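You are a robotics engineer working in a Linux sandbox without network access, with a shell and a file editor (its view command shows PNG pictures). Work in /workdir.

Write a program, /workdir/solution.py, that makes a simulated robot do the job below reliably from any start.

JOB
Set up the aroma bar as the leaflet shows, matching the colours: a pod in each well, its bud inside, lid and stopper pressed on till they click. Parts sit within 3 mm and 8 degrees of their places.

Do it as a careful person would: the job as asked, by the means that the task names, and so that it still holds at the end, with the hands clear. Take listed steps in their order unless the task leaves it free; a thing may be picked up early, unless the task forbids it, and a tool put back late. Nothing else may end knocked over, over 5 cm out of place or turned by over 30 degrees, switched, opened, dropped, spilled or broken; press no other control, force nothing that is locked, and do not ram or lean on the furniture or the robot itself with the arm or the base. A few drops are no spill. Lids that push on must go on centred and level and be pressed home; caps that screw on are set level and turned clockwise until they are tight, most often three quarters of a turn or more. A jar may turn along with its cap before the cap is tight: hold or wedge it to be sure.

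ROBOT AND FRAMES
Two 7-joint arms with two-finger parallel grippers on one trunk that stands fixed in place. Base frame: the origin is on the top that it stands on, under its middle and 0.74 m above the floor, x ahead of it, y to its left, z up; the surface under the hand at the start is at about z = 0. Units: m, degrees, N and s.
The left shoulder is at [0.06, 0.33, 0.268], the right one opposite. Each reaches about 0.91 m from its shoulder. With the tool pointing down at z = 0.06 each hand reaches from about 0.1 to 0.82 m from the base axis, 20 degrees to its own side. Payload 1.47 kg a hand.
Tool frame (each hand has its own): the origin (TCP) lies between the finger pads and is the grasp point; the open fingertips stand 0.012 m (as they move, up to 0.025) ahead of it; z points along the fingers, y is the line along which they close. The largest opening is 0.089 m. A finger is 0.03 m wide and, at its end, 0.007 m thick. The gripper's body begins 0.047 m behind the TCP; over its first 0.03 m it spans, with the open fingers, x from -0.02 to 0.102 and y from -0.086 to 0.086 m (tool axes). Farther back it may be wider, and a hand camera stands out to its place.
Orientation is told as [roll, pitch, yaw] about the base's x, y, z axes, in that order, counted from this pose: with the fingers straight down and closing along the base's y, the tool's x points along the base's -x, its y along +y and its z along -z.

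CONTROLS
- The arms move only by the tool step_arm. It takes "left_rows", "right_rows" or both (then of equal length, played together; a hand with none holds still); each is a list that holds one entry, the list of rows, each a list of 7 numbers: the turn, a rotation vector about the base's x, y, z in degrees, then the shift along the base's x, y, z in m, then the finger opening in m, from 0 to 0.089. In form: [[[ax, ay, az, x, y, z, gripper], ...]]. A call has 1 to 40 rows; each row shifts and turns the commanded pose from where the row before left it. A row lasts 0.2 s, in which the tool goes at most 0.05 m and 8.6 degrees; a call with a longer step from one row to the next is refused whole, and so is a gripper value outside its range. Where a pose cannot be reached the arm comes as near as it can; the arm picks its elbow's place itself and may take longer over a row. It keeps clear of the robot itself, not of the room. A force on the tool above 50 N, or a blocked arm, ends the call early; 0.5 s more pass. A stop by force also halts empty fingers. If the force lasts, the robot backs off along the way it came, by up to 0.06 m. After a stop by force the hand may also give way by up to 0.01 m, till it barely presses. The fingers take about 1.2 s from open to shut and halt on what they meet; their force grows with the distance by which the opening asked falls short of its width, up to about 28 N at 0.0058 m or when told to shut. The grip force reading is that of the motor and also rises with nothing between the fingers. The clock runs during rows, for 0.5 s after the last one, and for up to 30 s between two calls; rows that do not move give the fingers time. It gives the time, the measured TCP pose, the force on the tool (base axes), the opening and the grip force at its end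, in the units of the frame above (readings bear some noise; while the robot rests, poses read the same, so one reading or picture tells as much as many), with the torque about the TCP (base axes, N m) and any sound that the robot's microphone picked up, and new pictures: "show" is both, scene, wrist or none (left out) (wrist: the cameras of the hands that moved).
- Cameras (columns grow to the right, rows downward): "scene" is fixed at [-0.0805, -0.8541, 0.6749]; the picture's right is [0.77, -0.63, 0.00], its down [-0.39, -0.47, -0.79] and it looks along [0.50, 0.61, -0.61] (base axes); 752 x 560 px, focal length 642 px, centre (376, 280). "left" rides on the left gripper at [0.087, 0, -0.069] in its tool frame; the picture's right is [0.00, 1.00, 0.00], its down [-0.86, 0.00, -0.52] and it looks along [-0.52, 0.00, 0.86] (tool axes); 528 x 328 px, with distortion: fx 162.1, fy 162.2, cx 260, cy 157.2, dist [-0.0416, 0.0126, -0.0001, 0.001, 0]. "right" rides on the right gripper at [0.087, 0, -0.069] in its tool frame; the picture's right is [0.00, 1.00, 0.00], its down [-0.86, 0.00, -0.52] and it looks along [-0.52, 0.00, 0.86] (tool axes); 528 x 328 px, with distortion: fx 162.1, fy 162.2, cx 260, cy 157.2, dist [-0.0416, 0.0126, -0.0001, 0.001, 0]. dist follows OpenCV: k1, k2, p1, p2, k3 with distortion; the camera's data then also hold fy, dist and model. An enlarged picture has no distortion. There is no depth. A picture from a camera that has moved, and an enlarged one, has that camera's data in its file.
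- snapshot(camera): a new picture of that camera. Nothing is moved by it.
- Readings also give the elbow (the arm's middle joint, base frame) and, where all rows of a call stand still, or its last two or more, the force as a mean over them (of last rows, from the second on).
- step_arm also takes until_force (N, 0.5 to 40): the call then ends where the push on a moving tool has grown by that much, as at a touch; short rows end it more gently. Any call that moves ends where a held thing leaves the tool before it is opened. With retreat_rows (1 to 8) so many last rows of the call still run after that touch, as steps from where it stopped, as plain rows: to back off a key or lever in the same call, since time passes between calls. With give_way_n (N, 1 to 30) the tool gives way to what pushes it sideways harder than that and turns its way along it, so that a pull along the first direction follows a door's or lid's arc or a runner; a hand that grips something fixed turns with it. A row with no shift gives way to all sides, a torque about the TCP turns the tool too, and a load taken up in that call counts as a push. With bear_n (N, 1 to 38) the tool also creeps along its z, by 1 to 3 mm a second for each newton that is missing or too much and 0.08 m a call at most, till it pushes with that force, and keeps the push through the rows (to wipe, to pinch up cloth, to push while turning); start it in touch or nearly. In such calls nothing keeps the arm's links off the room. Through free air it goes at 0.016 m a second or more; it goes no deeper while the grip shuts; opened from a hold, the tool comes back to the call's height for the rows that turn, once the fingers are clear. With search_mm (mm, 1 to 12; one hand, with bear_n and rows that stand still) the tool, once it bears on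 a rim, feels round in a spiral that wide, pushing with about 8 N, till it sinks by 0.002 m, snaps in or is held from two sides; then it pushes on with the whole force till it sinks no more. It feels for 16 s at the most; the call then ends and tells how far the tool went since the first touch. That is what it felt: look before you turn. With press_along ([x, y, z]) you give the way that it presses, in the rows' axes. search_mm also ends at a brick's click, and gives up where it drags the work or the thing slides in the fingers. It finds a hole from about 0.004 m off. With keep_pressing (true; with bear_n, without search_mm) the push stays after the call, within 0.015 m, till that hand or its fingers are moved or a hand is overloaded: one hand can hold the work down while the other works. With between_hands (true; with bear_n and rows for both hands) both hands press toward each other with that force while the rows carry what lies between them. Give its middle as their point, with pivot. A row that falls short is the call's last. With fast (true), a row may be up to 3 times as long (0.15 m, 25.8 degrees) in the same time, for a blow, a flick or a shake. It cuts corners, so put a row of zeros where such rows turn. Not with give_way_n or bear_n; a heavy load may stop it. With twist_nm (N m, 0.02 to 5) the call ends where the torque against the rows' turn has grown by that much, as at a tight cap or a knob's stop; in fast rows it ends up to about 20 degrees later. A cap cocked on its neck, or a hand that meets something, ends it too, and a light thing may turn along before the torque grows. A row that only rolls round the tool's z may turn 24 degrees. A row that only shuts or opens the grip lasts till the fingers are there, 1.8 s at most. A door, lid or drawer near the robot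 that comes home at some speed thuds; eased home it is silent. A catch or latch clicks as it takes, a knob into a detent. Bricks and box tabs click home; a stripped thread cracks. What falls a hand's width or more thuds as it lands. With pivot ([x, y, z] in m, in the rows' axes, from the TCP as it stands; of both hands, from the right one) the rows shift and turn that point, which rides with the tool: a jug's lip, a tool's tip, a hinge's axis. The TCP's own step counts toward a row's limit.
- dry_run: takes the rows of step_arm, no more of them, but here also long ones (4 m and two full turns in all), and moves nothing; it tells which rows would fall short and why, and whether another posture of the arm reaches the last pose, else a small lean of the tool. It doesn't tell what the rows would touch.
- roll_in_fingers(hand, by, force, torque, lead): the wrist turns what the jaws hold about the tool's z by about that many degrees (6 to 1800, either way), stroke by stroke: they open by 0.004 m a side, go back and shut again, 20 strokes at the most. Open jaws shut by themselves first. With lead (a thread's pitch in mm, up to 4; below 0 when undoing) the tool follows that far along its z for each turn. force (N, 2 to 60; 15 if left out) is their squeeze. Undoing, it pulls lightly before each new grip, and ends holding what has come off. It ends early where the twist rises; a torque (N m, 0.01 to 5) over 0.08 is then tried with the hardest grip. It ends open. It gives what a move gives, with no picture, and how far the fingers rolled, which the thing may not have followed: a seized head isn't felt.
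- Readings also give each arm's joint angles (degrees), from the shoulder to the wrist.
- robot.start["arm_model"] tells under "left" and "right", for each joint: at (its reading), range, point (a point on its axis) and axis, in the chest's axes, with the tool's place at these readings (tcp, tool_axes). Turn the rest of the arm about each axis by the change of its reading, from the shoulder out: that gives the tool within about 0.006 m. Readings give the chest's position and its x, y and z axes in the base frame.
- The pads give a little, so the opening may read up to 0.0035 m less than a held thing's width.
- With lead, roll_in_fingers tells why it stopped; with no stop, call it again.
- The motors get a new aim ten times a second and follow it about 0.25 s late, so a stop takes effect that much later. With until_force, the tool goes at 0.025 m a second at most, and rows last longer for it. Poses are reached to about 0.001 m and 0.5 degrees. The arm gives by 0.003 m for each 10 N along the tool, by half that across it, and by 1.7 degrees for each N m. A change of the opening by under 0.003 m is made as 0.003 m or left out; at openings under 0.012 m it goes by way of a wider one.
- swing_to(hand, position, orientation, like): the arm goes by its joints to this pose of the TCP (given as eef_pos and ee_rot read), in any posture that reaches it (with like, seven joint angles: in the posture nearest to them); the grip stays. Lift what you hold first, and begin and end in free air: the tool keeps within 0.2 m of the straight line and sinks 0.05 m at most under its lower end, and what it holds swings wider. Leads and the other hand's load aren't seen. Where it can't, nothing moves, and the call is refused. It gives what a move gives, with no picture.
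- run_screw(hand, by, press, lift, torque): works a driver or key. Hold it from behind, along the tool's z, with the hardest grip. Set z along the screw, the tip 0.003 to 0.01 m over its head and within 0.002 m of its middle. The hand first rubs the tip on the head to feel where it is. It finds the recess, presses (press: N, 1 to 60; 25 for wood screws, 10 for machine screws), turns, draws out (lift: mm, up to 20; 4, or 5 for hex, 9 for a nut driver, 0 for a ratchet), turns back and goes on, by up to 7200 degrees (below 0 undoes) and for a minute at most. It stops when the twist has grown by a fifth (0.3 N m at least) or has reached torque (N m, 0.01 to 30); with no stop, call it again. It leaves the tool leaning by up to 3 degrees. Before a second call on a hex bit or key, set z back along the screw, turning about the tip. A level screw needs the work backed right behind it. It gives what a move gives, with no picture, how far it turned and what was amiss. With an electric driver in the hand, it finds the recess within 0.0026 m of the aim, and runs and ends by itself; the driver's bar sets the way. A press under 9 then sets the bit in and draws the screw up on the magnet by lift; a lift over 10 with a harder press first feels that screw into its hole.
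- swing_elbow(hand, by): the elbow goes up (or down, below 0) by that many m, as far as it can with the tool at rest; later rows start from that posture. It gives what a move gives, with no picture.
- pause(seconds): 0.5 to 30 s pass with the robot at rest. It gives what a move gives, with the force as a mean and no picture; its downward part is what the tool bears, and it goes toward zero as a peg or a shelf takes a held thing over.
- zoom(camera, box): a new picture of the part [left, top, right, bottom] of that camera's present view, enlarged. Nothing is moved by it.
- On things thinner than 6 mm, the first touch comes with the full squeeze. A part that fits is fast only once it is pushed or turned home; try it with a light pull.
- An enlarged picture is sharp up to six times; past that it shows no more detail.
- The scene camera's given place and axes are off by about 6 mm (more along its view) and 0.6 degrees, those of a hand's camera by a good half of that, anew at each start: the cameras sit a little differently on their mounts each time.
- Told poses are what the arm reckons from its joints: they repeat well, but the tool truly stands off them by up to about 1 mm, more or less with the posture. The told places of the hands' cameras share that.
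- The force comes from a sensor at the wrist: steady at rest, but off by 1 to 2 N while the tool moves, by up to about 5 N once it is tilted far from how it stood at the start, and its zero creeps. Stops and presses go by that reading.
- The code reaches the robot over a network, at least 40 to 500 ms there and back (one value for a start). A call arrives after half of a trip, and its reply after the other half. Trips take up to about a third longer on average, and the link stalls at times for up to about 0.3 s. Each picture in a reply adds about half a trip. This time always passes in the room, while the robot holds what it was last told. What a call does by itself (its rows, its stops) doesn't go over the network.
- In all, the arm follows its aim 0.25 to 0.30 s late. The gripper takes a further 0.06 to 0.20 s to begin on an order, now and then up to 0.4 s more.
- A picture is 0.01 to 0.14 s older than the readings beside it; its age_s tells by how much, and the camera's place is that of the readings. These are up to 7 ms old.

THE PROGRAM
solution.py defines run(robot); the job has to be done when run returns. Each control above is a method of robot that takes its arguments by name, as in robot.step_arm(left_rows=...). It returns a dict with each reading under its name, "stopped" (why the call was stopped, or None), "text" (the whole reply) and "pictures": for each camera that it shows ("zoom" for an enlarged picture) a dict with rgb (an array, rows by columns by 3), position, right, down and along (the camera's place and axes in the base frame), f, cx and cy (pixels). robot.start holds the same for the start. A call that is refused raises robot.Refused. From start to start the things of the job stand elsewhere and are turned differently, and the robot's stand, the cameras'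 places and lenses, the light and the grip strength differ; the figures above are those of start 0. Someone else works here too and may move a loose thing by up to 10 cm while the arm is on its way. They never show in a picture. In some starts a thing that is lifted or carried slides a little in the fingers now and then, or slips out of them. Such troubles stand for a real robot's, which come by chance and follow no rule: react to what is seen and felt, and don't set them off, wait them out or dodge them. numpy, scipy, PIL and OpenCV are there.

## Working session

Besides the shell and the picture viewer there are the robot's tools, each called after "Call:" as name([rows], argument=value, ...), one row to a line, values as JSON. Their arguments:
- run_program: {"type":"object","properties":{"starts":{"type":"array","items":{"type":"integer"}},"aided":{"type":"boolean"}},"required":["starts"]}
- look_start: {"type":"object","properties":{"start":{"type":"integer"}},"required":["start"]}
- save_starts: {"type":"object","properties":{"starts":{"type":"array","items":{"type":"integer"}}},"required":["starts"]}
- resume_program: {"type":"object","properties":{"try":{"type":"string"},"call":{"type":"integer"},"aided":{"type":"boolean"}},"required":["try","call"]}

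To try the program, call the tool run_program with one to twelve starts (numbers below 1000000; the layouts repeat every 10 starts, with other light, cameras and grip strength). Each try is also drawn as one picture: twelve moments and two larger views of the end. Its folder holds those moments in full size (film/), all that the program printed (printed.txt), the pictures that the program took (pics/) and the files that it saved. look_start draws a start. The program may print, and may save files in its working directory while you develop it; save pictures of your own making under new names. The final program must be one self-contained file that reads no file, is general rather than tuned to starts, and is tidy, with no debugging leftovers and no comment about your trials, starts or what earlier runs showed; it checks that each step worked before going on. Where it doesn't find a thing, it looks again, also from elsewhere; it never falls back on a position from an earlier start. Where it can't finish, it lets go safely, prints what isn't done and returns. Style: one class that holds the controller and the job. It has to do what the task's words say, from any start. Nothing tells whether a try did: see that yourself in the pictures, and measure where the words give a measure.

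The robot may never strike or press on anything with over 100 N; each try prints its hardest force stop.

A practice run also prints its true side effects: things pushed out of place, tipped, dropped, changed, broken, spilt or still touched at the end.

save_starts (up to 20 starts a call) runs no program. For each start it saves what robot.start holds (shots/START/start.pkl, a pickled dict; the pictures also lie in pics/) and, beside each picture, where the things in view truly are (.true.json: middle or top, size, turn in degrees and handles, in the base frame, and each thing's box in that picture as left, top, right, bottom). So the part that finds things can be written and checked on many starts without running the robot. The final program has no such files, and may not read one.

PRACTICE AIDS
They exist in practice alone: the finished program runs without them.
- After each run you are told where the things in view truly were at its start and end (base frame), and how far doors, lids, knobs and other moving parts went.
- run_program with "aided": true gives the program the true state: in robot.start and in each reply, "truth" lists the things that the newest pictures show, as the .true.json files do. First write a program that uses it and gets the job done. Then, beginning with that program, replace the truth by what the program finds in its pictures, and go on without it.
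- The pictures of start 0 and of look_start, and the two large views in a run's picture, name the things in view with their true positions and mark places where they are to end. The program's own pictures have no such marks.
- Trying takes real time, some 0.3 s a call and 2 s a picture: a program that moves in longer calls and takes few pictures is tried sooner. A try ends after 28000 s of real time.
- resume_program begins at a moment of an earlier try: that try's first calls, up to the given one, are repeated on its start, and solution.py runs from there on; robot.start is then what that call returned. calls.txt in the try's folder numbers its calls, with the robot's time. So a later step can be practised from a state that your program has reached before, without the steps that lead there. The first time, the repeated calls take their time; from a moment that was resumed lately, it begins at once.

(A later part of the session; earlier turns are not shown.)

```bash
cd /workdir && wc -l core.py dbg.py && sed -n 1,420p core.py
```

```text
 1505 core.py
  108 dbg.py
 1613 total
"""Sets up the aroma bar: pods into the wells, then buds, lids and stoppers, colour by colour.

Everything is found in the hand cameras' pictures. Each part is looked at, moved and looked at
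again until it is seen in its place; lids and stoppers must also have been heard to click.
Units: m, degrees, N. A part's pose is its middle and its axis of symmetry.
"""
import re
from contextlib import suppress
from itertools import combinations, product
from types import SimpleNamespace as Record

import cv2
import numpy as np
from scipy.ndimage import gaussian_filter
from scipy.spatial.transform import Rotation

HANDS = {"left": 1, "right": -1}
UP = np.array([0.0, 0.0, 1.0])
TOOL_DOWN = np.diag([-1.0, 1.0, -1.0])
YAWS = np.arange(0.0, 360.0, 15.0)
FULL_OPENING = 0.089
FINGER_HALF_WIDTH = 0.015
HIGH = 0.38
JOINT_SPREAD = np.array([20] * 6 + [50])  # how far postures may differ and still count as alike
TABLE = np.array([(0.4, 0.0), (0.5, 0.7)])  # middle and half sizes of the area that is searched
# Poses for looking the table over: bearing from the shoulder, reach and pitch.
LOOKOUTS = ((-80, 0.36, 0), (-50, 0.46, 0), (-22, 0.32, 0), (-12, 0.56, 10), (15, 0.52, 5), (32, 0.32, 0), (70, 0.42, 0))

# The plinth: where each colour's well lies along it, and the heights of its top and of a pod's rim.
WELLS = {"green": -0.095, "orange": 0.0, "violet": 0.095}
WELL_Y, LABEL_Y, LABEL_HALF = 0.012, -0.040, (0.036, 0.012)
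PLINTH_TOP, POD_RIM = 0.028, 0.066
BUD_ROOM = 0.0595  # a bud that is seen to reach higher would be squashed by the lid
BUD_GRIP, BUD_FORCE = 0.021, 0.35  # the opening that holds a whole bud without denting it, and the least force of that

# Half sizes of the flat things; the leaflet's half width, the length of its face and its lean.
SLABS = {"plinth": (0.150, 0.058, 0.014), "block": (0.070, 0.025, 0.008), "dish": (0.100, 0.040, 0.0055)}
DISH_FLOOR = 0.004
LEAFLET_HALF, LEAFLET_FACE, LEAFLET_LEAN = 0.21, 0.297, 27.0

# The parts, in the leaflet's order. outline: (radius, height) profiles of the coloured pieces;
# wall: the stretch of the axis where the pads can hold; tilt and seat: the axis's angle from the
# vertical and the middle's height when in place; reach: how far the fingertips may then stand
# below the middle; proud: the most that it stands above its seat once it has found its way in.
KINDS = {
    "pod": Record(radius=0.028, half=0.024, wall=(-0.022, 0.016), tilt=0, seat=0.042, reach=0.008, proud=0.0075,
                  outline=[[(0.0265, -0.024), (0.028, -0.0225), (0.028, -0.009)]]),
    "bud": Record(radius=0.010, half=0.018, wall=(-0.010, 0.010), tilt=90, seat=0.043, reach=0.007, proud=0.003,
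                  outline=[[(0.003, -0.018), (0.008, -0.011), (0.008, 0.011), (0.003, 0.018)]]),
    "lid": Record(radius=0.029, half=0.007, wall=(-0.007, 0.0055), tilt=0, seat=0.067, reach=0.005, proud=0.004,
                  outline=[[(0.029, -0.007), (0.029, 0.0055), (0.0275, 0.007)]]),
    "stopper": Record(radius=0.010, half=0.0105, wall=(-0.0035, 0.0085), tilt=0, seat=0.0775, reach=0.003, proud=0.004,
                      outline=[[(0.010, -0.0035), (0.010, 0.0085), (0.008, 0.0105)],
                               [(0.0045, -0.0105), (0.0055, -0.009), (0.0055, -0.0035)]]),
}
POD_GLASS, POD_BORE = [(0.028, -0.009), (0.028, 0.017), (0.026, 0.024)], 0.0225
LID_WINDOW, LID_UNDERSIDE = 0.0205, -0.001
CLICKING = ("lid", "stopper")

# Hue, its half width and the weight of the saturation for each colour layer of a picture.
HUES = {"green": (98, 28, 0.9), "orange": (12, 17, 0.8), "violet": (268, 36, 1.0), "wood": (37, 11, 0.8),
        "green bud": (84, 24, 0.9), "orange bud": (27, 9, 0.7), "violet bud": (278, 34, 1.0)}
# How far to each side of an expected outline its edge is sought, round by round.
SPANS = (0.006, 0.004, 0.002, 0.0015)


class AromaBar:
    """The controller and the job."""

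    def __init__(self, robot):
        self.robot = robot
        self.troubles = (RuntimeError, robot.Refused)
        self.state = dict(robot.start)
        self.arms, self.lenses = {}, {}
        for hand in HANDS:
            arm = {key: np.array(value, float) for key, value in robot.start["arm_model"][hand].items()}
            for key in ("point", "tcp"):
                arm[key] = arm[key] + robot.start["chest position"]
            self.arms[hand] = Record(**arm)
            picture = robot.start["pictures"][hand]
            tcp, frame = self.tool_pose(hand)
            self.lenses[hand] = Record(
                place=frame.T @ (picture["position"] - tcp), axes=frame.T @ self.picture_axes(picture),
                f=picture["f"], middle=np.array([picture["cx"], picture["cy"]]),
                size=np.array(picture["rgb"].shape[1::-1]), radial=picture.get("dist", (0, 0))[:2])
        self.mount_error = {hand: np.zeros(6) for hand in HANDS}
        self.gains = {hand: np.ones(3, np.float32) for hand in HANDS}
        self.calibrated = set()
        self.aim = {hand: self.tool_pose(hand)[0] for hand in HANDS}
        self.opening = {hand: FULL_OPENING for hand in HANDS}
        self.hand = None
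        self.held = None
        self.clicked = False
        self.shunned = {hand: [] for hand in HANDS}
        self.flats = {}
        self.clutter = []
        self.table = None
        self.parts = [Record(kind=kind, colour=colour, shape=shape, name=f"{colour} {kind}",
                             layer=f"{colour} bud" if kind == "bud" else colour,
                             pose=None, leads=[], missed_at=[], handled=False, placed=False)
                      for kind, shape in KINDS.items() for colour in WELLS]

    # ---------------------------------------------------------------- geometry

    @staticmethod
    def turn(axis, degrees):
        """Rotation matrix (or a stack of them) about a unit axis."""
        return Rotation.from_rotvec(np.multiply.outer(np.radians(degrees), axis)).as_matrix()

    @staticmethod
    def unit(vector):
        return vector / np.maximum(np.linalg.norm(vector, axis=-1, keepdims=True), 1e-12)

    @staticmethod
    def apart(one, other):
        """Distance between two points, as seen from above."""
        return np.hypot(*(one[:2] - other[:2]))

    @staticmethod
    def tilt_of(axis):
        return np.degrees(np.arccos(np.clip(axis[..., 2], -1, 1)))

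    @staticmethod
    def heading_of(vector):
        return np.degrees(np.arctan2(vector[..., 1], vector[..., 0]))

    @staticmethod
    def tip_length(opening):
        """How far the fingertips stand ahead of the TCP; the linkage swings them along an arc."""
        return np.sqrt(0.0547 ** 2 - (0.035 - (FULL_OPENING - opening) / 2) ** 2) - 0.030

    @staticmethod
    def rings(profile, count=40):
        """Points of the circles (radius, height) about the z axis."""
        angle = np.linspace(0, 2 * np.pi, count, endpoint=False)
        return np.vstack([np.c_[r * np.cos(angle), r * np.sin(angle), np.full(count, z)] for r, z in profile])

    def frame_of(self, axis):
        """A frame whose z is this axis and whose y is level."""
        return self.turn(UP, self.heading_of(axis)) @ self.turn([0, 1, 0], self.tilt_of(axis))

    def tool_frame(self, yaw, pitch=0.0):
        """The tool pointing down, pitched about its closing line (above 0 lifts the camera)."""
        return self.turn(UP, yaw) @ TOOL_DOWN @ self.turn([0, 1, 0], pitch)

    def rest_height(self, part, axis):
        """Height of a part's middle over what it lies on."""
        shape = part.shape
        if part.kind in CLICKING:
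            profile = sum(shape.outline, [])
        else:
            profile = [(shape.radius, -shape.half), (shape.radius, shape.half)]
        return max(r * np.hypot(*axis[:2]) - z * axis[2] for r, z in profile)

    def on_flat(self, name, local):
        """A point given in the frame of the plinth, dish, block or leaflet, in the base frame."""
        x, y, yaw = self.flats[name]
        return self.turn(UP, yaw) @ np.asarray(local, float) + [x, y, 0]

    def in_flat(self, name, point):
        x, y, yaw = self.flats[name]
        return (point - [x, y, 0]) @ self.turn(UP, yaw)

    def seat_of(self, part):
        """The pose that a part is to end in."""
        centre = self.on_flat("plinth", [WELLS[part.colour], WELL_Y, part.shape.seat])
        lengthwise = self.turn(UP, self.flats["plinth"][2])[:, 0]
        return Record(centre=centre, axis=lengthwise if part.shape.tilt else UP)

    # ---------------------------------------------------------------- the arms and the room

    def chain(self, hand, joints):
        """Points and axes of the joints, TCP and tool frame for each row of joint angles."""
        arm = self.arms[hand]
        frame, shift = np.tile(np.eye(3), (len(joints), 1, 1)), np.zeros((len(joints), 3))
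        points, axes = [], []
        for point, axis, angles in zip(arm.point, arm.axis, (joints - arm.at).T):
            points.append(frame @ point + shift)
            axes.append(frame @ axis)
            frame = frame @ self.turn(axis, angles)
            shift = points[-1] - frame @ point
        return np.stack(points, 1), np.stack(axes, 1), frame @ arm.tcp + shift, frame @ arm.tool_axes.T

    def postures(self, hand, tcps, frames):
        """Elbow-up joint angles for tool poses, and how awkward each is (infinite: out of reach)."""
        arm = self.arms[hand]
        joints = np.tile([0.0, 0.0, 0.0, 115.0, 0.0, 65.0, 0.0], (len(tcps), 1))
        joints[:, 0] = self.heading_of(tcps - 0.25 * frames[:, :, 2] - arm.point[0]) * arm.axis[0, 2]
        free = [0, 1, 3, 4, 5]
        for _ in range(16):
            points, axes, tcp, frame = self.chain(hand, joints)
            along = frame[:, :, 2]
            slopes = np.concatenate([np.cross(axes, tcp[:, None] - points),
                                     0.3 * np.cross(axes, along[:, None])], 2)[:, free]
            miss = np.concatenate([tcps - tcp, 0.3 * (frames[:, :, 2] - along)], 1)
            if np.abs(miss).max() < 1e-4:
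                break
            step = np.linalg.solve(slopes @ slopes.transpose(0, 2, 1) + 1e-4 * np.eye(5),
                                   slopes @ miss[..., None])[..., 0]
            joints[:, free] += np.degrees(step / np.maximum(1, np.abs(step).max(1, keepdims=True) / 0.35))
        now, wanted = frame[:, :, 0], frames[:, :, 0]
        joints[:, 6] = np.degrees(np.arctan2((np.cross(now, wanted) * axes[:, 6]).sum(1), (now * wanted).sum(1)))
        room = np.minimum(joints - arm.range[:, 0], arm.range[:, 1] - joints).min(1) - 3
        room = np.minimum(room, np.minimum(joints[:, 3] - 45, joints[:, 5] - 12))
        reached = (np.linalg.norm(miss, axis=1) < 0.001) & (room > 0)
        return joints, np.where(reached, np.maximum(0, 1 - room / 10), np.inf)

    def arm_balls(self, hand, joints):
        """Balls (middles, radii) that cover the links from the shoulder to the wrist."""
        points, axes, _, _ = self.chain(hand, joints)
        shoulder, elbow, wrist = points[:, 1], points[:, 3], points[:, 5]
        upper = self.unit(points[:, 2] - shoulder)
        fore = axes[:, 4] * np.sign(((elbow - wrist) * axes[:, 4]).sum(1, keepdims=True))
        middles = [shoulder + 0.07 * axes[:, 1] + s * upper for s in (0.0, 0.06, 0.12)]
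        middles += [shoulder + s * upper for s in (0.14, 0.21, 0.28)]
        middles += [elbow + s * axes[:, 3] for s in (-0.06, 0.0, 0.06)]
        middles += [wrist + s * axes[:, 5] + t * fore for s in (-0.055, 0.0, 0.055) for t in (0.0, 0.07)]
        middles += [wrist + s * fore for s in (0.14, 0.21)]
        return np.stack(middles, 1), np.array([0.055] * 9 + [0.048] * 8)

    def hand_balls(self, opening):
        """Balls (x, y, z, radius) in the tool frame that cover the fingers, gripper and camera."""
        tip, pad = self.tip_length(opening), opening / 2
        side = [(x, pad + 0.0035, tip - 0.0045, 0.005) for x in (-0.011, -0.004, 0.004, 0.011)]
        side += [(x, pad + 0.0035, tip - back, 0.005) for x in (-0.011, 0.011) for back in (0.012, 0.021, 0.03)]
        side += [(0, pad + 0.006, tip - back, 0.009) for back in (0.018, 0.03)]
        side += [(x, pad + 0.007, tip - 0.045, 0.011) for x in (-0.008, 0.008)]
        side += [(0, pad + 0.022, tip - 0.06, 0.016), (0, pad + 0.032, tip - 0.075, 0.016),
                 (0, 0.028, -0.07, 0.03), (0, 0.018, -0.1, 0.04)]
        body = [(0, 0, z, 0.05) for z in (-0.14, -0.18, -0.22, -0.255)]
        body += [(0, 0, -0.07, 0.03), (-0.043, 0, -0.105, 0.028), (0.06, 0, -0.105, 0.02), (0.094, 0, -0.08, 0.029)]
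        return np.array(side + [(x, -y, z, r) for x, y, z, r in side] + body)

    def part_balls(self, part, pose):
        """Balls (x, y, z, radius) that cover a part."""
        radius, half = part.shape.radius - 0.005, part.shape.half - 0.005
        middles = self.rings([(radius, -half), (radius, half)], 10) @ self.frame_of(pose.axis).T + pose.centre
        return np.c_[middles, np.full(len(middles), 0.007)]

    def solids(self, without=None):
        """The things on the table as (middle, frame, half sizes); two half sizes mean a cylinder."""
        found = [(np.append(spot, 0.024), np.eye(3), (0.036, 0.024)) for spot in self.clutter]
        for name, (_, _, yaw) in self.flats.items():
            frame = self.turn(UP, yaw)
            if name == "leaflet":
                lean = self.turn([1, 0, 0], 90 - LEAFLET_LEAN)
                middle = self.on_flat(name, lean @ [0, LEAFLET_FACE / 2, -0.05])
                found.append((middle, frame @ lean, (LEAFLET_HALF + 0.005, LEAFLET_FACE / 2 + 0.01, 0.055)))
            elif name == "dish":
                x, y, z = SLABS[name]
                found.append((self.on_flat(name, [0, 0, 0]), frame, (x, y, DISH_FLOOR)))
                for side in (-1, 1):
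                    found.append((self.on_flat(name, [side * (x - 0.003), 0, z]), frame, (0.003, y, z)))
                    found.append((self.on_flat(name, [0, side * (y - 0.003), z]), frame, (x, 0.003, z)))
            else:
                found.append((self.on_flat(name, [0, 0, SLABS[name][2]]), frame, SLABS[name]))
        for part in self.parts:
            pose = self.seat_of(part) if part.placed else part.pose
            if pose and part is not without:
                found.append((pose.centre, self.frame_of(pose.axis), (part.shape.radius, part.shape.half)))
        return found

    def robot_solids(self):
        """The trunk's foot, plate and mast, and the arms' columns."""
        level, mast = np.eye(3), self.turn([0, 1, 0], -15)
        found = [(np.array([-0.005, 0, 0.04]), level, (0.055, 0.04)),
                 (np.array([-0.02, 0, 0.088]), level, (0.095, 0.028, 0.011)),
                 (0.1 * UP + 0.4 * mast[:, 2], mast, (0.025, 0.4))]
        for arm in self.arms.values():
            x, y, _ = arm.point[0]
            found += [(np.array([x, y, 0.16]), level, (0.055, 0.16)), (np.array([x, y, 0]), level, (0.066, 0.012))]
        return found

    @staticmethod
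    def distance(points, solids):
        """Distance from each point to the nearest solid, below 0 inside it."""
        nearest = np.full(points.shape[:-1], np.inf)
        for middle, frame, half in solids:
            local = np.abs((points - middle) @ frame)
            if len(half) == 2:
                local = np.stack([np.hypot(local[..., 0], local[..., 1]), local[..., 2]], -1)
            over = local - half
            nearest = np.minimum(nearest, np.linalg.norm(np.maximum(over, 0), axis=-1) + np.minimum(over.max(-1), 0))
        return nearest

    def clearance(self, hand, joints, tcps, frames, balls, without=None):
        """The least gap between the arm, with these balls at its tool, and everything else.

        The robot keeps well away from itself, so its own parts count with a margin.
        """
        other = next(name for name in HANDS if name != hand)
        middles, radii = self.arm_balls(other, self.joints(other)[None])
        things = self.solids(without) + [(m, np.eye(3), (r, 0.8 * r)) for m, r in zip(middles[0], radii + 0.04)]
        things.append((self.arms[other].point[0] * [1, 1, 0.5], np.eye(3), (0.1, 0.18)))
        tool, sizes = tcps[:, None] + balls[:, :3] @ frames.transpose(0, 2, 1), balls[:, 3]
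        body = sizes > 0.012
        links, radii = self.arm_balls(hand, joints)
        to_shoulder = np.linalg.norm(tool[:, :, None] - links[:, None, :6], axis=3) - radii[:6]
        return np.concatenate([self.distance(tool, things) - sizes,
                               self.distance(tool, self.robot_solids()) - sizes - 0.015 * body,
                               to_shoulder.min(2) - sizes - 0.035,
                               (tool[..., 2] - sizes)[:, sizes > 0.01],
                               self.distance(links, things + self.robot_solids()[:3]) - radii,
                               links[..., 2] - radii], 1).min(1)

    def best_choice(self, hand, stages, start=None, extra=0.0):
        """The cheapest of several ways to pass through some stages, or None.

        A stage is (TCPs, tool frames, opening, the part that may be touched), one pose a choice.
        """
        cost = np.zeros(len(stages[0][0])) + extra
        if start is None:
            start = self.joints(hand)
            cost += 0.0 if hand == self.hand else 0.6
        for tcps, frames, opening, without in stages:
            joints, strain = self.postures(hand, tcps, frames)
            gap = self.clearance(hand, joints, tcps, frames, self.hand_balls(opening), without)
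            cost += strain + np.where(gap > 0, 2 * np.maximum(0, 1 - gap / 0.015), np.inf)
            cost += np.abs(joints - start).max(1) / 240
            for posture in self.shunned[hand]:
                cost += 2 * np.exp(-(np.abs((joints - posture) / JOINT_SPREAD).max(1)) ** 2)
            start = joints
            if not np.isfinite(cost).any():
                return None
        best = int(np.argmin(cost))
        return Record(hand=hand, index=best, cost=cost[best], joints=joints[best],
                      poses=[(tcps[best], frames[best]) for tcps, frames, _, _ in stages])

    @staticmethod
    def cheapest(choices):
        return min(filter(None, choices), key=lambda choice: choice.cost, default=None)

    def safe_height(self):
        """The height above which fingers and loads pass over all but the leaflet."""
        tops = [part.shape.seat + part.shape.half for part in self.parts if part.placed]
        return max(tops + [0.05]) + 0.012

    # ---------------------------------------------------------------- moving

    def tool_pose(self, hand):
        turned = Rotation.from_euler("xyz", self.state[f"{hand}_ee_rot"], degrees=True).as_matrix()
        return np.array(self.state[f"{hand}_eef_pos"]), turned @ TOOL_DOWN

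    def joints(self, hand):
        return np.array(self.state[f"{hand}_joint angles"])

    def reading(self, name):
        return np.array(self.state[f"{self.hand}_{name}"])

    def take_reply(self, reply, target):
        """Keeps a move's readings, raises if the load is lost, and tells why the move ended early."""
        self.state.update(reply)
        for sound in re.findall("snap|click|pop", str(reply.get("heard"))):
            self.clicked = sound != "pop"
        ended = reply["stopped"] or ("out of reach" if "out of reach" in reply["text"] else "")
        self.aim[self.hand] = self.reading("eef_pos") if ended else np.array(target, float)
        if self.held and not self.holds(self.held.part):
            part, self.held = self.held.part, None
            part.pose = Record(centre=np.append(self.reading("eef_pos")[:2], part.shape.half), axis=UP)
            raise RuntimeError("it slipped out of the fingers")
        return ended

    def holds(self, part):
        """Whether a part is between the fingers; the light grip on a bud may have to be seen instead of felt."""
        if part.kind != "bud":
            return self.reading("width") > self.opening[self.hand] + 0.003
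        if self.reading("grip_force") > BUD_FORCE:
            return True
        tcp, frame = self.tool_pose(self.hand)
        gap = tcp + self.rings([(0.003, self.tip_length(BUD_GRIP) - 0.002)], 12) @ frame.T
        return np.nanmean(self.sample(self.look(gap.mean(0), 0.03), part.layer, gap)) > 0.12

    def set_opening(self, opening):
        self.opening[self.hand] = opening = float(np.clip(opening, 0, FULL_OPENING))
        reply = self.robot.step_arm(**{f"{self.hand}_rows": [[[0, 0, 0, 0, 0, 0, opening]]]})
        self.take_reply(reply, self.aim[self.hand])

    def shift(self, target, stride=0.02, **stops):
        """Moves the tool straight to a point and tells why it ended early, if it did."""
        for _ in range(3):
            way = target - self.aim[self.hand]
            count = int(np.clip(np.ceil(np.linalg.norm(way) / stride), 1, 40))
            rows = [[0, 0, 0, *(way / count).tolist(), self.opening[self.hand]]] * count
            ended = self.take_reply(self.robot.step_arm(**{f"{self.hand}_rows": [rows]}, **stops), target)
            if "left the tool" not in ended:
                break
        return ended

    def swing(self, tcp, frame, joints):
        orientation = Rotation.from_matrix(frame @ TOOL_DOWN).as_euler("xyz", degrees=True)
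        for _ in range(3):
            reply = self.robot.swing_to(hand=self.hand, position=tcp.tolist(),
                                        orientation=orientation.tolist(), like=joints.tolist())
            ended = self.take_reply(reply, tcp)
            if "left the tool" not in ended:
                break
        if ended:
            raise RuntimeError(f"the arm was stopped on its way ({ended})")

    def load_balls(self):
        """The balls of the hand as it is now, with what it holds."""
        balls = self.hand_balls(max(self.opening[self.hand], float(self.reading("width"))))
        return np.vstack([balls, self.part_balls(self.held.part, self.held)]) if self.held else balls

    def lifted(self, tcps, frames, balls, least=0.0):
        """The TCPs raised until all the balls are at a safe height, and by at least so much."""
        lowest = (tcps[..., 2:] + frames[..., 2, :] @ balls[:, :3].T - balls[:, 3]).min(-1)
        return tcps + np.multiply.outer(np.maximum(self.safe_height() - lowest, least), UP)

    def rise(self, least=0.0):
        tcp, frame = self.aim[self.hand], self.tool_pose(self.hand)[1]
        target = self.lifted(tcp, frame, self.load_balls(), least)
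        if target[2] > tcp[2] + 0.002:
            self.shift(target)

    def leg(self, start, end):
        """Short joint swings, at an even climb, from one (TCP, frame, joints) to another; None if blocked."""
        count = int(np.ceil(max(np.linalg.norm(end[0] - start[0]) / 0.3, abs(end[2][0] - start[2][0]) / 60, 1)))
        stops = [end]
        if count > 1:
```

```bash
cd /workdir && sed -n 420,880p core.py
```

```text
        if count > 1:
            _, _, tcps, frames = self.chain(self.hand, np.linspace(start[2], end[2], count + 1)[1:-1])
            tcps[:, 2] = np.linspace(start[0][2], end[0][2], count + 1)[1:-1]
            joints, strain = self.postures(self.hand, tcps, frames)
            if not np.isfinite(strain).all():
                return None
            stops = list(zip(tcps, frames, joints)) + stops
        corners = [start[2]] + [stop[2] for stop in stops]
        path = np.vstack([np.linspace(a, b, int(np.abs(b - a).max() / 2.5) + 3) for a, b in zip(corners, corners[1:])])
        _, _, tcps, frames = self.chain(self.hand, path)
        balls = self.load_balls()
        gap = self.clearance(self.hand, path, tcps, frames, balls, self.held and self.held.part)
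        too_low = (self.lifted(tcps, frames, balls) - tcps)[:, 2]
        clear = gap.min() > min(0.008, gap[0] - 0.003, max(gap[-1], 0) - 0.003)
        return stops if clear and too_low.max() < max(too_low[0], too_low[-1]) + 0.008 else None

    def detours(self, tcp, frame):
        """Free poses (TCP, frame, joints) above a pose or at a middling reach, to go round things."""
        foot = self.arms[self.hand].point[0] * [1, 1, 0]
        outward = (tcp - foot) * [1, 1, 0]
        reach = np.linalg.norm(outward)
        level = self.tool_frame(self.heading_of(frame[:, 1]) - 90)
        poses = [(tcp + 0.05 * UP, frame)]
        for radius, height in product((np.clip(reach, 0.3, 0.6), 0.28, 0.42), (tcp[2] + 0.01, 0.2, HIGH)):
            poses.append((foot + outward * radius / reach + height * UP, level))
        tcps, frames = map(np.array, zip(*poses))
        joints, strain = self.postures(self.hand, tcps, frames)
        gap = self.clearance(self.hand, joints, tcps, frames, self.load_balls(), self.held and self.held.part)
        return [pose for pose, free in zip(zip(tcps, frames, joints), np.isfinite(strain) & (gap > 0.01)) if free]

    def route(self, start, end):
        """The stops of the shortest clear way from one (TCP, frame, joints) to another."""
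        def routes():
            yield [start, end]
            ways = [[start, *filter(None, pair), end]
                    for pair in product([None] + self.detours(*start[:2]), [None] + self.detours(*end[:2]))]
            yield from sorted(ways[1:], key=lambda way: sum(
                0.05 + np.linalg.norm((b[0] - a[0]) * [1, 1, 2]) for a, b in zip(way, way[1:])))

        for route in routes():
            legs = []
            for a, b in zip(route, route[1:]):
                legs.append(self.leg(a, b))
                if not legs[-1]:
                    break
            else:
                return sum(legs, [])
        raise RuntimeError("there is no clear way for the arm")

    def travel(self, tcp, frame):
        """Takes the working hand to a pose in free air; a pose that it fails to get to is shunned from then on."""
        self.rise()
        end = (tcp, frame, self.postures(self.hand, tcp[None], frame[None])[0][0])
        try:
            for stop in self.route((*self.tool_pose(self.hand), self.joints(self.hand)), end):
                self.swing(*stop)
        except self.troubles:
            self.shunned[self.hand].append(end[2])
            raise

    def outward_pose(self, bearing, reach, pitch=0.0):
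        """A high pose of the working hand, camera outward; bearings count toward the arm's own side."""
        bearing *= HANDS[self.hand]
        tcp = self.arms[self.hand].point[0] * [1, 1, 0] + self.turn(UP, bearing) @ [reach, 0, HIGH]
        return tcp, self.tool_frame(bearing + 180, pitch)

    def park(self):
        self.travel(*self.outward_pose(70, 0.42))

    def use(self, hand):
        """Makes this the working hand, once the other is out of its way."""
        if self.hand not in (None, hand):
            self.park()
        self.hand = hand

    # ---------------------------------------------------------------- pictures

    @staticmethod
    def picture_axes(picture):
        return np.column_stack([picture["right"], picture["down"], picture["along"]])

    def look(self, point=None, radius=None):
        """An enlarged picture of the surroundings of a point, or of all that lies ahead of the fingers."""
        lens = self.lenses[self.hand]
        if point is None:
            half = lens.size / 3
            middle = np.array([lens.size[0] / 2, 0])
        else:
            tcp, frame = self.tool_pose(self.hand)
            local = lens.axes.T @ (frame.T @ (point - tcp) - lens.place)
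            flat = local[:2] / local[2]
            spread = flat @ flat
            middle = lens.middle + lens.f * flat * (1 + lens.radial[0] * spread + lens.radial[1] * spread ** 2)
            half = lens.size * min(lens.f * radius * np.sqrt(1 + spread) / local[2] / lens.size[1], 0.5)
        middle = np.clip(middle, half, lens.size - half)
        box = np.round(np.r_[middle - half, middle + half]).astype(int).tolist()
        return self.view_of(self.hand, self.robot.zoom(camera=self.hand, box=box)["pictures"]["zoom"])

    def view_of(self, hand, picture):
        rgb = cv2.GaussianBlur(np.asarray(picture["rgb"], np.float32) / 255, (0, 0), 0.7)
        return Record(hand=hand, place=np.array(picture["position"]), axes=self.picture_axes(picture),
                      f=picture["f"], middle=np.array([picture["cx"], picture["cy"]]) - 0.5,
                      size=np.array(rgb.shape[1::-1]), rgb=rgb, layers={})

    def balance_colours(self, views):
        """Takes a camera's colour cast from the nearly grey pixels of its views of the table."""
        pixels = np.vstack([view.rgb[::4, ::4].reshape(-1, 3) for view in views])
        grey = pixels[pixels.min(1) > np.maximum(0.7 * pixels.max(1), 0.1)]
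        if len(grey):
            self.gains[views[0].hand] = np.median(grey[:, 1:2] / grey, 0)

    def layer(self, view, name):
        """Each pixel's hue or grain, or how much it has of a colour, of whiteness or of fine detail."""
        if name not in view.layers:
            hue, saturation, value = cv2.split(cv2.cvtColor(view.rgb * self.gains[view.hand], cv2.COLOR_RGB2HSV))
            if name == "white":
                layer = np.log(value * (1 - saturation) + 0.05)
            elif name == "hue":
                layer = hue
            elif name == "grain":
                layer = np.log((cv2.GaussianBlur(value, (0, 0), 1.5) + 0.05) / (cv2.GaussianBlur(value, (0, 0), 6) + 0.05))
            elif name == "detail":
                layer = cv2.morphologyEx(np.log(value + 0.1), cv2.MORPH_GRADIENT, np.ones((3, 3), np.uint8))
            else:
                middle, width, weight = HUES[name]
                off = np.abs((hue - middle + 180) % 360 - 180)
                layer = np.clip(3 * (1 - off / width), 0, 1) * weight * saturation * value / (value + 0.06)
            view.layers[name] = layer.astype(np.float32)
        return view.layers[name]

    def camera(self, view):
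        """Place and axes of the camera that took a view, its mounting error allowed for."""
        error = self.mount_error[view.hand]
        return view.place + view.axes @ error[:3], view.axes @ cv2.Rodrigues(error[3:])[0]

    def project(self, view, points):
        """Pixels of points, and whether each lies in the picture."""
        place, axes = self.camera(view)
        local = (points - place) @ axes
        pixels = view.middle + view.f * local[..., :2] / np.maximum(local[..., 2:], 0.01)
        return pixels, (local[..., 2] > 0.01) & ((pixels >= 0) & (pixels <= view.size - 1)).all(-1)

    def sample(self, view, name, points):
        """A layer's values at points of the room; NaN outside the picture."""
        pixels, seen = self.project(view, points)
        index = np.rint(pixels * seen[..., None]).astype(np.int32)
        return np.where(seen, self.layer(view, name)[index[..., 1], index[..., 0]], np.nan)

    # ---------------------------------------------------------------- fitting outlines

    def pieces(self, part, eye):
        """Convex pieces that, painted in turn, show a part's colour to an eye at this place in its frame.

        Each is its points, how much of the colour behind shows through it, and how much it adds.
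        """
        if part.kind == "label":
            corners = np.array([(x, y, 0) for x, y in product((-1, 1), repeat=2)]) * [*LABEL_HALF, 0]
            return [(corners + [WELLS[part.colour], LABEL_Y, PLINTH_TOP], 0, 1)]
        pieces = [(self.rings(profile), 0, 1) for profile in part.shape.outline]
        if part.kind == "lid":
            pieces.append((self.rings([(LID_WINDOW, part.shape.half if eye[2] > 0 else LID_UNDERSIDE)]), 0.1, 0))
        if part.kind == "pod" and eye[2] > POD_GLASS[0][1]:
            pieces.append((self.rings(POD_GLASS), 0.4, 0))
            if eye[2] > part.shape.half:
                mirrored = 0.7 * self.unit(eye)[2] ** 4
                pieces.append((self.rings([(POD_BORE, part.shape.half)]), (1 - mirrored) / 0.4, mirrored))
        return pieces

    def paint(self, view, part, centre, frame):
        """How a part should look: a patch of the picture, its corner, and each piece's outline (room, picture)."""
        eye = (view.place - centre) @ frame
        pieces, outlines = self.pieces(part, eye), []
        for points, _, _ in pieces:
            points = points @ frame.T + centre
            pixels = self.project(view, points)[0].astype(np.float32)
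            hull = cv2.convexHull(pixels, returnPoints=False)[:, 0]
            outlines.append((points[hull], pixels[hull]))
        rim = int(np.clip(0.005 * view.f / np.linalg.norm(eye), 3, 40))
        pixels = np.vstack([pixels for _, pixels in outlines])
        low = np.clip(pixels.min(0) - rim, 0, view.size - 1).astype(int)
        high = np.clip(pixels.max(0) + rim + 1, low + 1, view.size).astype(int)
        patch = np.zeros((high - low)[::-1], np.float32)
        for (_, kept, added), (_, pixels) in zip(pieces, outlines):
            polygon = np.rint((pixels - low) * 8).astype(np.int32)
            inside = cv2.fillConvexPoly(np.zeros(patch.shape, np.uint8), polygon, 1, shift=3) > 0
            patch[inside] = patch[inside] * kept + added
        return Record(patch=patch, low=low, high=high, rim=rim, outlines=outlines)

    @staticmethod
    def drop(image, spots, normals):
        """How much an image's value falls across each spot, going along its normal."""
        before, after = (cv2.remap(image, (spots + way * normals).astype(np.float32), None, cv2.INTER_LINEAR,
                                   borderMode=cv2.BORDER_REPLICATE) for way in (-1.5, 1.5))
        return before - after

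    def edges(self, view, part, centre, frame, span):
        """Looks across a part's expected edges, up to span either way, for where the colour changes.

        Gives points on the edges, the direction in the room that moves each across its edge, how
        far along that the edge was seen, and how clear it is (0 to 1).
        """
        place, axes = self.camera(view)
        painted = self.paint(view, part, centre, frame)
        scale = view.f / max((painted.outlines[0][0].mean(0) - place) @ axes[:, 2], 0.02)
        points, normals = [], []
        for corners, pixels in painted.outlines:
            sides = np.roll(pixels, -1, 0) - pixels
            run = np.r_[0, np.cumsum(np.linalg.norm(sides, axis=1) + 1e-6)]
            count = int(np.clip(run[-1] / scale / 0.0015, 12, 72))
            at = np.interp((np.arange(count) + 0.5) / count * run[-1], run, np.arange(len(run)))
            side, share = at.astype(int), at[:, None] % 1
            points.append(corners[side] * (1 - share) + np.roll(corners, -1, 0)[side] * share)
            normals.append(self.unit(sides[side] @ [[0, -1], [1, 0]]))
        points, normals = np.vstack(points), np.vstack(normals)
        spots, seen = self.project(view, points)
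        expected = self.drop(painted.patch, spots[:, None] - painted.low, normals[:, None])
        seen &= np.abs(expected[:, 0]) > 0.3
        normals *= np.sign(expected)
        steps = np.linspace(-1, 1, 33) * (span * scale + 2)
        drop = self.drop(self.layer(view, part.layer), spots[:, None] + steps[:, None] * normals[:, None], normals[:, None])
        drop = np.maximum(drop, 0)
        peak = np.argmax(drop * (1 - 0.6 * np.linspace(-1, 1, 33) ** 2), 1)
        near = drop ** 4 * (np.abs(steps - steps[peak, None]) < 2.5) + 1e-12
        offsets = (near * steps).sum(1) / near.sum(1) * ((points - place) @ axes[:, 2]) / view.f
        across = np.c_[normals, -(normals * (spots - view.middle)).sum(1) / view.f] @ axes.T
        clarity = np.clip((drop[np.arange(len(peak)), peak] / np.maximum(np.abs(expected[:, 0]), 0.5) - 0.05) / 0.08, 0, 1)
        return [values[seen] for values in (points, across, offsets, clarity)]

    def fit(self, views, parts, centre, frame, slack, spans=SPANS, calibrate=False):
        """Fits the edges of parts that share one pose to views.

        slack is how far the pose may be off: along x, y, z (m) and about x, y, z (degrees). With
        calibrate, the working hand's camera mounting is fitted too. Gives middle, frame and, for
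        each view, the share of the outline that lies on an edge.
        """
        prior = np.r_[slack[:3], np.radians(slack[3:]), [0.004] * 3, [0.008] * 3] * np.repeat([1, calibrate], 6)
        prior = 1 / np.maximum(prior, 1e-7) ** 2
        roughness = 0.0015 if parts[0].kind == "bud" else 0.0004
        moved = np.r_[np.zeros(6), self.mount_error[self.hand] if calibrate else np.zeros(6)]
        for span in spans:
            slopes, misses, clarities, limits = [], [], [], []
            for view in views:
                place, axes = self.camera(view)
                edges = [self.edges(view, part, centre, frame, span) for part in parts]
                points, across, miss, clarity = map(np.concatenate, zip(*edges))
                slopes.append(np.c_[across, np.cross(points - centre, across),
                                    -across @ axes, -np.cross(points - place, across) @ axes])
                misses.append(miss)
                clarities.append(clarity)
                limits.append(roughness + 0.7 * np.linalg.norm(centre - place) / view.f)
            slope, miss, clarity = np.vstack(slopes), np.concatenate(misses), np.concatenate(clarities)
            step = np.zeros(12)
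            for width in (span, span / 2, span / 4):
                weight = clarity / (1 + ((miss - slope @ step) / max(width, roughness)) ** 2) ** 2 / 0.001 ** 2
                step = np.linalg.solve(slope.T * weight @ slope + np.diag(prior),
                                       slope.T @ (weight * miss) - prior * moved)
            moved += step
            centre, frame = centre + step[:3], cv2.Rodrigues(step[3:6])[0] @ frame
            if calibrate:
                self.mount_error[self.hand] = moved[6:].copy()
        shares = [np.sum(clarity * np.exp(-0.5 * ((miss - slope @ step) / limit) ** 2)) / max(len(miss), 20)
                  for slope, miss, clarity, limit in zip(slopes, misses, clarities, limits)]
        return centre, frame, np.array(shares)

    def overlap(self, view, part, centre, frame):
        """How well a part's colour fills its shape and stays out of the surroundings (0 to 1)."""
        painted = self.paint(view, part, centre, frame)
        (left, top), (right, bottom), patch = painted.low, painted.high, painted.patch
        if patch.max() < 0.9:
            return 0.0
        own, kindred = (self.layer(view, name)[top:bottom, left:right] for name in (part.layer, part.colour))
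        around = cv2.distanceTransform((patch == 0).astype(np.uint8), cv2.DIST_L2, 3) <= painted.rim
        full = max(np.percentile(own[patch > 0.9], 60), 0.25)
        seen = np.clip(1.4 * np.where(patch > 0, own, np.maximum(own, kindred)) / full - 0.2, 0, 1) * around
        cut_off = min(1.3 * np.count_nonzero(patch) / (cv2.contourArea(painted.outlines[0][1]) + 1), 1)
        return cut_off * np.minimum(seen, patch).sum() / np.maximum(seen, patch).sum()

    # ---------------------------------------------------------------- finding things

    def probes(self, name, inset):
        """Pairs of points on a flat thing, as (layer, points where it is high, points where it is low)."""
        def border(x, y, z=0.0):
            long, short = np.linspace(-0.85, 0.85, 6), (-0.6, 0.0, 0.6)
            spots = [(t, s) for s in (-1, 1) for t in long] + [(s, t) for s in (-1, 1) for t in short]
            return np.c_[np.array(spots) * [x, y], np.full(len(spots), z)], np.c_[np.trunc(spots), np.zeros(len(spots))]

        if name == "plinth":
            pairs = []
            for colour, x in WELLS.items():
                label, out = border(*LABEL_HALF)
                label, out = label[::2] + [x, LABEL_Y, PLINTH_TOP], out[::2]
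                well = [self.rings([(radius, PLINTH_TOP)], 4) @ self.turn(UP, 45) + [x, WELL_Y, 0]
                        for radius in (0.018, 0.045)]
                pairs.append((colour, np.vstack([label - 0.003 * out, well[0]]), np.vstack([label + 0.004 * out, well[1]])))
            return pairs
        if name == "leaflet":
            lean = self.turn([1, 0, 0], 90 - LEAFLET_LEAN)
            edge, out = border(LEAFLET_HALF, LEAFLET_FACE / 2)
            edge, out = (edge + [0, LEAFLET_FACE / 2, 0]) @ lean.T, out @ lean.T
            return [("white", edge - inset * out, edge + inset * out)]
        x, y, z = SLABS[name]
        edge, out = border(x, y, 2 * z)
        if name == "dish":
            return [("detail", edge - 0.002 * out, edge + 0.012 * out)]
        return [("wood", edge - inset * out, edge + (inset + 0.004) * out)]

    def find_flat(self, name, views, spots, yaws):
        """The pose (x, y, yaw) of the plinth, dish, block or leaflet that fits best, and its score."""
        def scores(poses, inset):
            frames, total, seen = self.turn(UP, poses[:, 2]).transpose(0, 2, 1), 0.0, 0.0
            origins = (poses * [1, 1, 0])[:, None]
            pairs = self.probes(name, inset)
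            for layer, high, low in pairs:
                high, low = high @ frames + origins, low @ frames + origins
                for view in views:
                    contrast = np.clip((self.sample(view, layer, high) - self.sample(view, layer, low)) / 0.3, -1, 1)
                    total = total + np.nansum(contrast, 1) / contrast.shape[1] / len(pairs)
                    seen = seen + np.isfinite(contrast).mean(1) / len(pairs)
            return total / (seen + 0.15 * len(views))

        poses = np.array([(x, y, yaw) for (x, y), yaw in product(spots, yaws)])
        rough = np.concatenate([scores(chunk, 0.02) for chunk in np.array_split(poses, len(poses) // 4000 + 1)])
        poses = poses[np.argsort(-rough)[:24]]
        moves = np.array(list(product((0, -1, 1), repeat=3))) * [1, 1, 350]
        for step in (0.012, 0.008, 0.006, 0.004, 0.003, 0.002, 0.001):
            trials = poses[:, None] + moves * step
            score = scores(trials.reshape(-1, 3), max(1.3 * step, 0.005)).reshape(len(poses), -1)
            poses = trials[np.arange(len(poses)), score.argmax(1)]
        return poses[score.max(1).argmax()], score.max()

    @staticmethod
    def grid(middle, half, step):
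        """Spots (x, y) in a rectangle."""
        xs, ys = (np.arange(-h, h + step / 2, step) for h in np.broadcast_to(half, 2))
        return np.array(list(product(xs, ys))) + middle[:2]

    def fit_plinth(self, views, pose, calibrate=False):
        """The plinth's pose fitted to its labels, and the share of their outlines seen in each view."""
        labels = [Record(kind="label", colour=colour, layer=colour) for colour in WELLS]
        spans = (0.008, 0.006, 0.004, 0.003, 0.002, 0.0015)
        centre, frame, shares = self.fit(views, labels, pose * [1, 1, 0], self.turn(UP, pose[2]),
                                         (0.02, 0.02, 0, 0, 0, 10), spans, calibrate)
        return np.append(centre[:2], pose[2] + self.heading_of(self.turn(UP, -pose[2]) @ frame[:, 0])), shares

    def track_plinth(self):
        """Finds the plinth again, from where the hand is or else from above, and tells whether either has moved."""
        old, labels = self.flats["plinth"], self.on_flat("plinth", [0, -0.02, PLINTH_TOP])
        pose, (share,) = self.fit_plinth([self.look(labels, 0.13)], old)
        moved = np.linalg.norm(pose[:2] - old[:2]) + 0.1 * abs(np.radians(pose[2] - old[2]))
        if moved < 0.003 and share > 0.2:
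            self.flats["plinth"] = old + share ** 2 * (pose - old)
            return False
        if share < 0.45:
            choice = self.viewpoints(self.hand, labels, [15], 0.22)
            if choice:
                self.travel(*choice.poses[0])
            views = [self.look(labels, 0.25)]
            pose, _ = self.find_flat("plinth", views, self.grid(old, 0.13, 0.01), old[2] + np.arange(-45, 46, 5))
            pose, (share,) = self.fit_plinth(views, pose)
            if share < 0.3:
                raise RuntimeError("the plinth is not where it was")
        self.flats["plinth"] = pose
        return True

    def blobs(self, views, layer, smallest, largest, height):
        """Places where a patch of one colour and of about this size is seen, those that most views agree on first."""
        rays = []
        for view in views:
            place, axes = self.camera(view)
            mask = (cv2.blur(self.layer(view, layer), (3, 3)) > 0.17).astype(np.uint8)
            for contour in cv2.findContours(mask, cv2.RETR_EXTERNAL, cv2.CHAIN_APPROX_SIMPLE)[0]:
                middle, sides, _ = cv2.minAreaRect(contour)
                way = axes @ np.append((middle - view.middle) / view.f, 1)
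                depth = (height - place[2]) / min(way[2], -0.1)
                if min(sides) > 3 and smallest < max(sides) * depth / view.f < largest:
                    rays.append((view, place, self.unit(way), place + depth * way))
        places = [ray[3] for ray in rays]
        for (view_a, a, along_a, _), (view_b, b, along_b, _) in combinations(rays, 2):
            if view_a is not view_b and along_a @ along_b < 0.98:
                s, t = np.linalg.lstsq(np.c_[along_a, -along_b], b - a, rcond=None)[0]
                on_a, on_b = a + s * along_a, b + t * along_b
                if np.linalg.norm(on_a - on_b) < 0.015 and -0.015 < on_a[2] < 0.1:
                    places.append((on_a + on_b) / 2)
        misses = np.array([np.linalg.norm(np.cross(places - place, way), axis=1) for _, place, way, _ in rays])
        votes, found = np.exp(-(misses / 0.01) ** 2) * (misses < 0.015), []
        while votes.any():
            best = votes.sum(0).argmax()
            if min(np.linalg.norm(places[best][:2] - arm.point[0, :2]) for arm in self.arms.values()) < 0.9:
                found.append(Record(centre=places[best], votes=votes[:, best].sum()))
            votes[votes[:, best] > 0] = 0
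        return found

    def support_gap(self, part, centre, axis):
        """How far a part in this pose would hang over (or sink into) the surface under it."""
        levels = [0.0]
        for middle, frame, half in self.solids(part):
            level = middle[2] + (half[-1] if abs(frame[2, 2]) > 0.7 else half[0])
            if level < centre[2] and self.distance(np.append(centre[:2], middle[2]), [(middle, frame, half)]) < 0:
                levels.append(level)
        return centre[2] - self.rest_height(part, axis) - max(levels)

    def match(self, part, views, centre, axis, slack, spans=SPANS):
        """A part's pose fitted from a guess, with a score from 0 to 1."""
        centre, frame, shares = self.fit(views, [part], centre, self.frame_of(axis), slack, spans)
        scores = [np.sqrt(share * self.overlap(view, part, centre, frame)) for view, share in zip(views, shares)]
        return Record(centre=centre, axis=frame[:, 2], score=np.mean(scores))

    def settle(self, part, views, pose):
        """The pose made level and set on its support, if it is close to that and fits as well so."""
        tilt = 90 * np.round(self.tilt_of(pose.axis) / 90)
        axis = self.turn(UP, self.heading_of(pose.axis)) @ self.turn([0, 1, 0], tilt) @ UP
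        gap = self.support_gap(part, pose.centre, axis)
        if abs(tilt - self.tilt_of(pose.axis)) < 25 and abs(gap) < 0.006:
            rested = self.match(part, views, pose.centre - gap * UP, axis, (0.01, 0.01, 0, 0, 0, 20))
            if rested.score > pose.score - 0.08:
                return Record(centre=rested.centre, axis=rested.axis, score=max(rested.score, pose.score))
        doubt = min(abs(self.support_gap(part, pose.centre, pose.axis)) * 15, 0.1)
        sunk = max(0, self.rest_height(part, pose.axis) - pose.centre[2] - 0.005)
        return Record(centre=pose.centre, axis=pose.axis, score=pose.score - 0.02 - doubt - 15 * sunk)

    def guesses(self, part, views):
        """For each patch of a part's colour and size: its middle for each way up that the part may lie."""
        shape = part.shape
        coloured = np.mean([shape.outline[0][0][1], shape.outline[0][-1][1]])
        size = 2 * max(shape.radius, shape.half)
        headings = np.arange(0, 180 if part.kind == "bud" else 360, 45.0)
        axes = [UP, -UP, *self.turn(UP, headings)[:, :, 0]]
        blobs = [blob for blob in self.blobs(views, part.layer, 0.55 * size, 1.9 * size, 0.012)
                 if not self.is_print(blob.centre)]
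        return [[(blob.centre - coloured * axis, axis) for axis in axes] for blob in blobs]

    def find_part(self, part, views):
        """The best fitting pose of a loose part in close views, whichever way up it lies; None if unseen."""
        found = []
        resting = [(pose.centre, way * pose.axis) for pose in self.sightings(part, views)[:2] for way in (1, -1)]
        for guesses in filter(None, [resting] + self.guesses(part, views)[:3]):
            poses = [self.match(part, views, centre, axis, (0.02, 0.02, 0.02, 15, 15, 30)) for centre, axis in guesses]
            least = max(max(pose.score for pose in poses) - 0.15, 0.3)
            found += [self.settle(part, views, pose) for pose in poses if pose.score > least]
        best = max(found, key=lambda pose: pose.score, default=None)
        return best if best and best.score > 0.55 else None

    def sightings(self, part, views):
        """Resting poses that a part seems to have in distant views, each judged on its own."""
        found = []
        for guesses in self.guesses(part, views)[:10]:
            spot = guesses[0][0]
            showing = sorted((view for view in views if self.project(view, spot)[1]),
                             key=lambda view: np.linalg.norm(view.place - spot))[:5]
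            wanted, poses = (len(showing) + 1) // 2, []
            for centre, axis in guesses[:1] + guesses[2:6] if part.kind not in CLICKING else guesses[:1]:
                centre = centre - self.support_gap(part, centre, axis) * UP
                fits = [self.match(part, [view], centre, axis, (0.008, 0.008, 0, 0, 0, 30), (0.009, 0.005, 0.002))
                        for view in showing if self.overlap(view, part, centre, self.frame_of(axis)) > 0.1]
                fits = sorted(fits, key=lambda fit: -fit.score)[:wanted]
                if fits:
                    score = sum(fit.score * abs(fit.axis @ fits[0].axis) for fit in fits) / (wanted + 0.2)
                    poses.append(Record(centre=np.mean([fit.centre for fit in fits], 0), axis=fits[0].axis,
                                        score=score - abs(self.tilt_of(axis) - part.shape.tilt) / 600))
            found += sorted(poses, key=lambda pose: -pose.score)[:1]
        return sorted((pose for pose in found if pose.score > 0.3), key=lambda pose: -pose.score)
```

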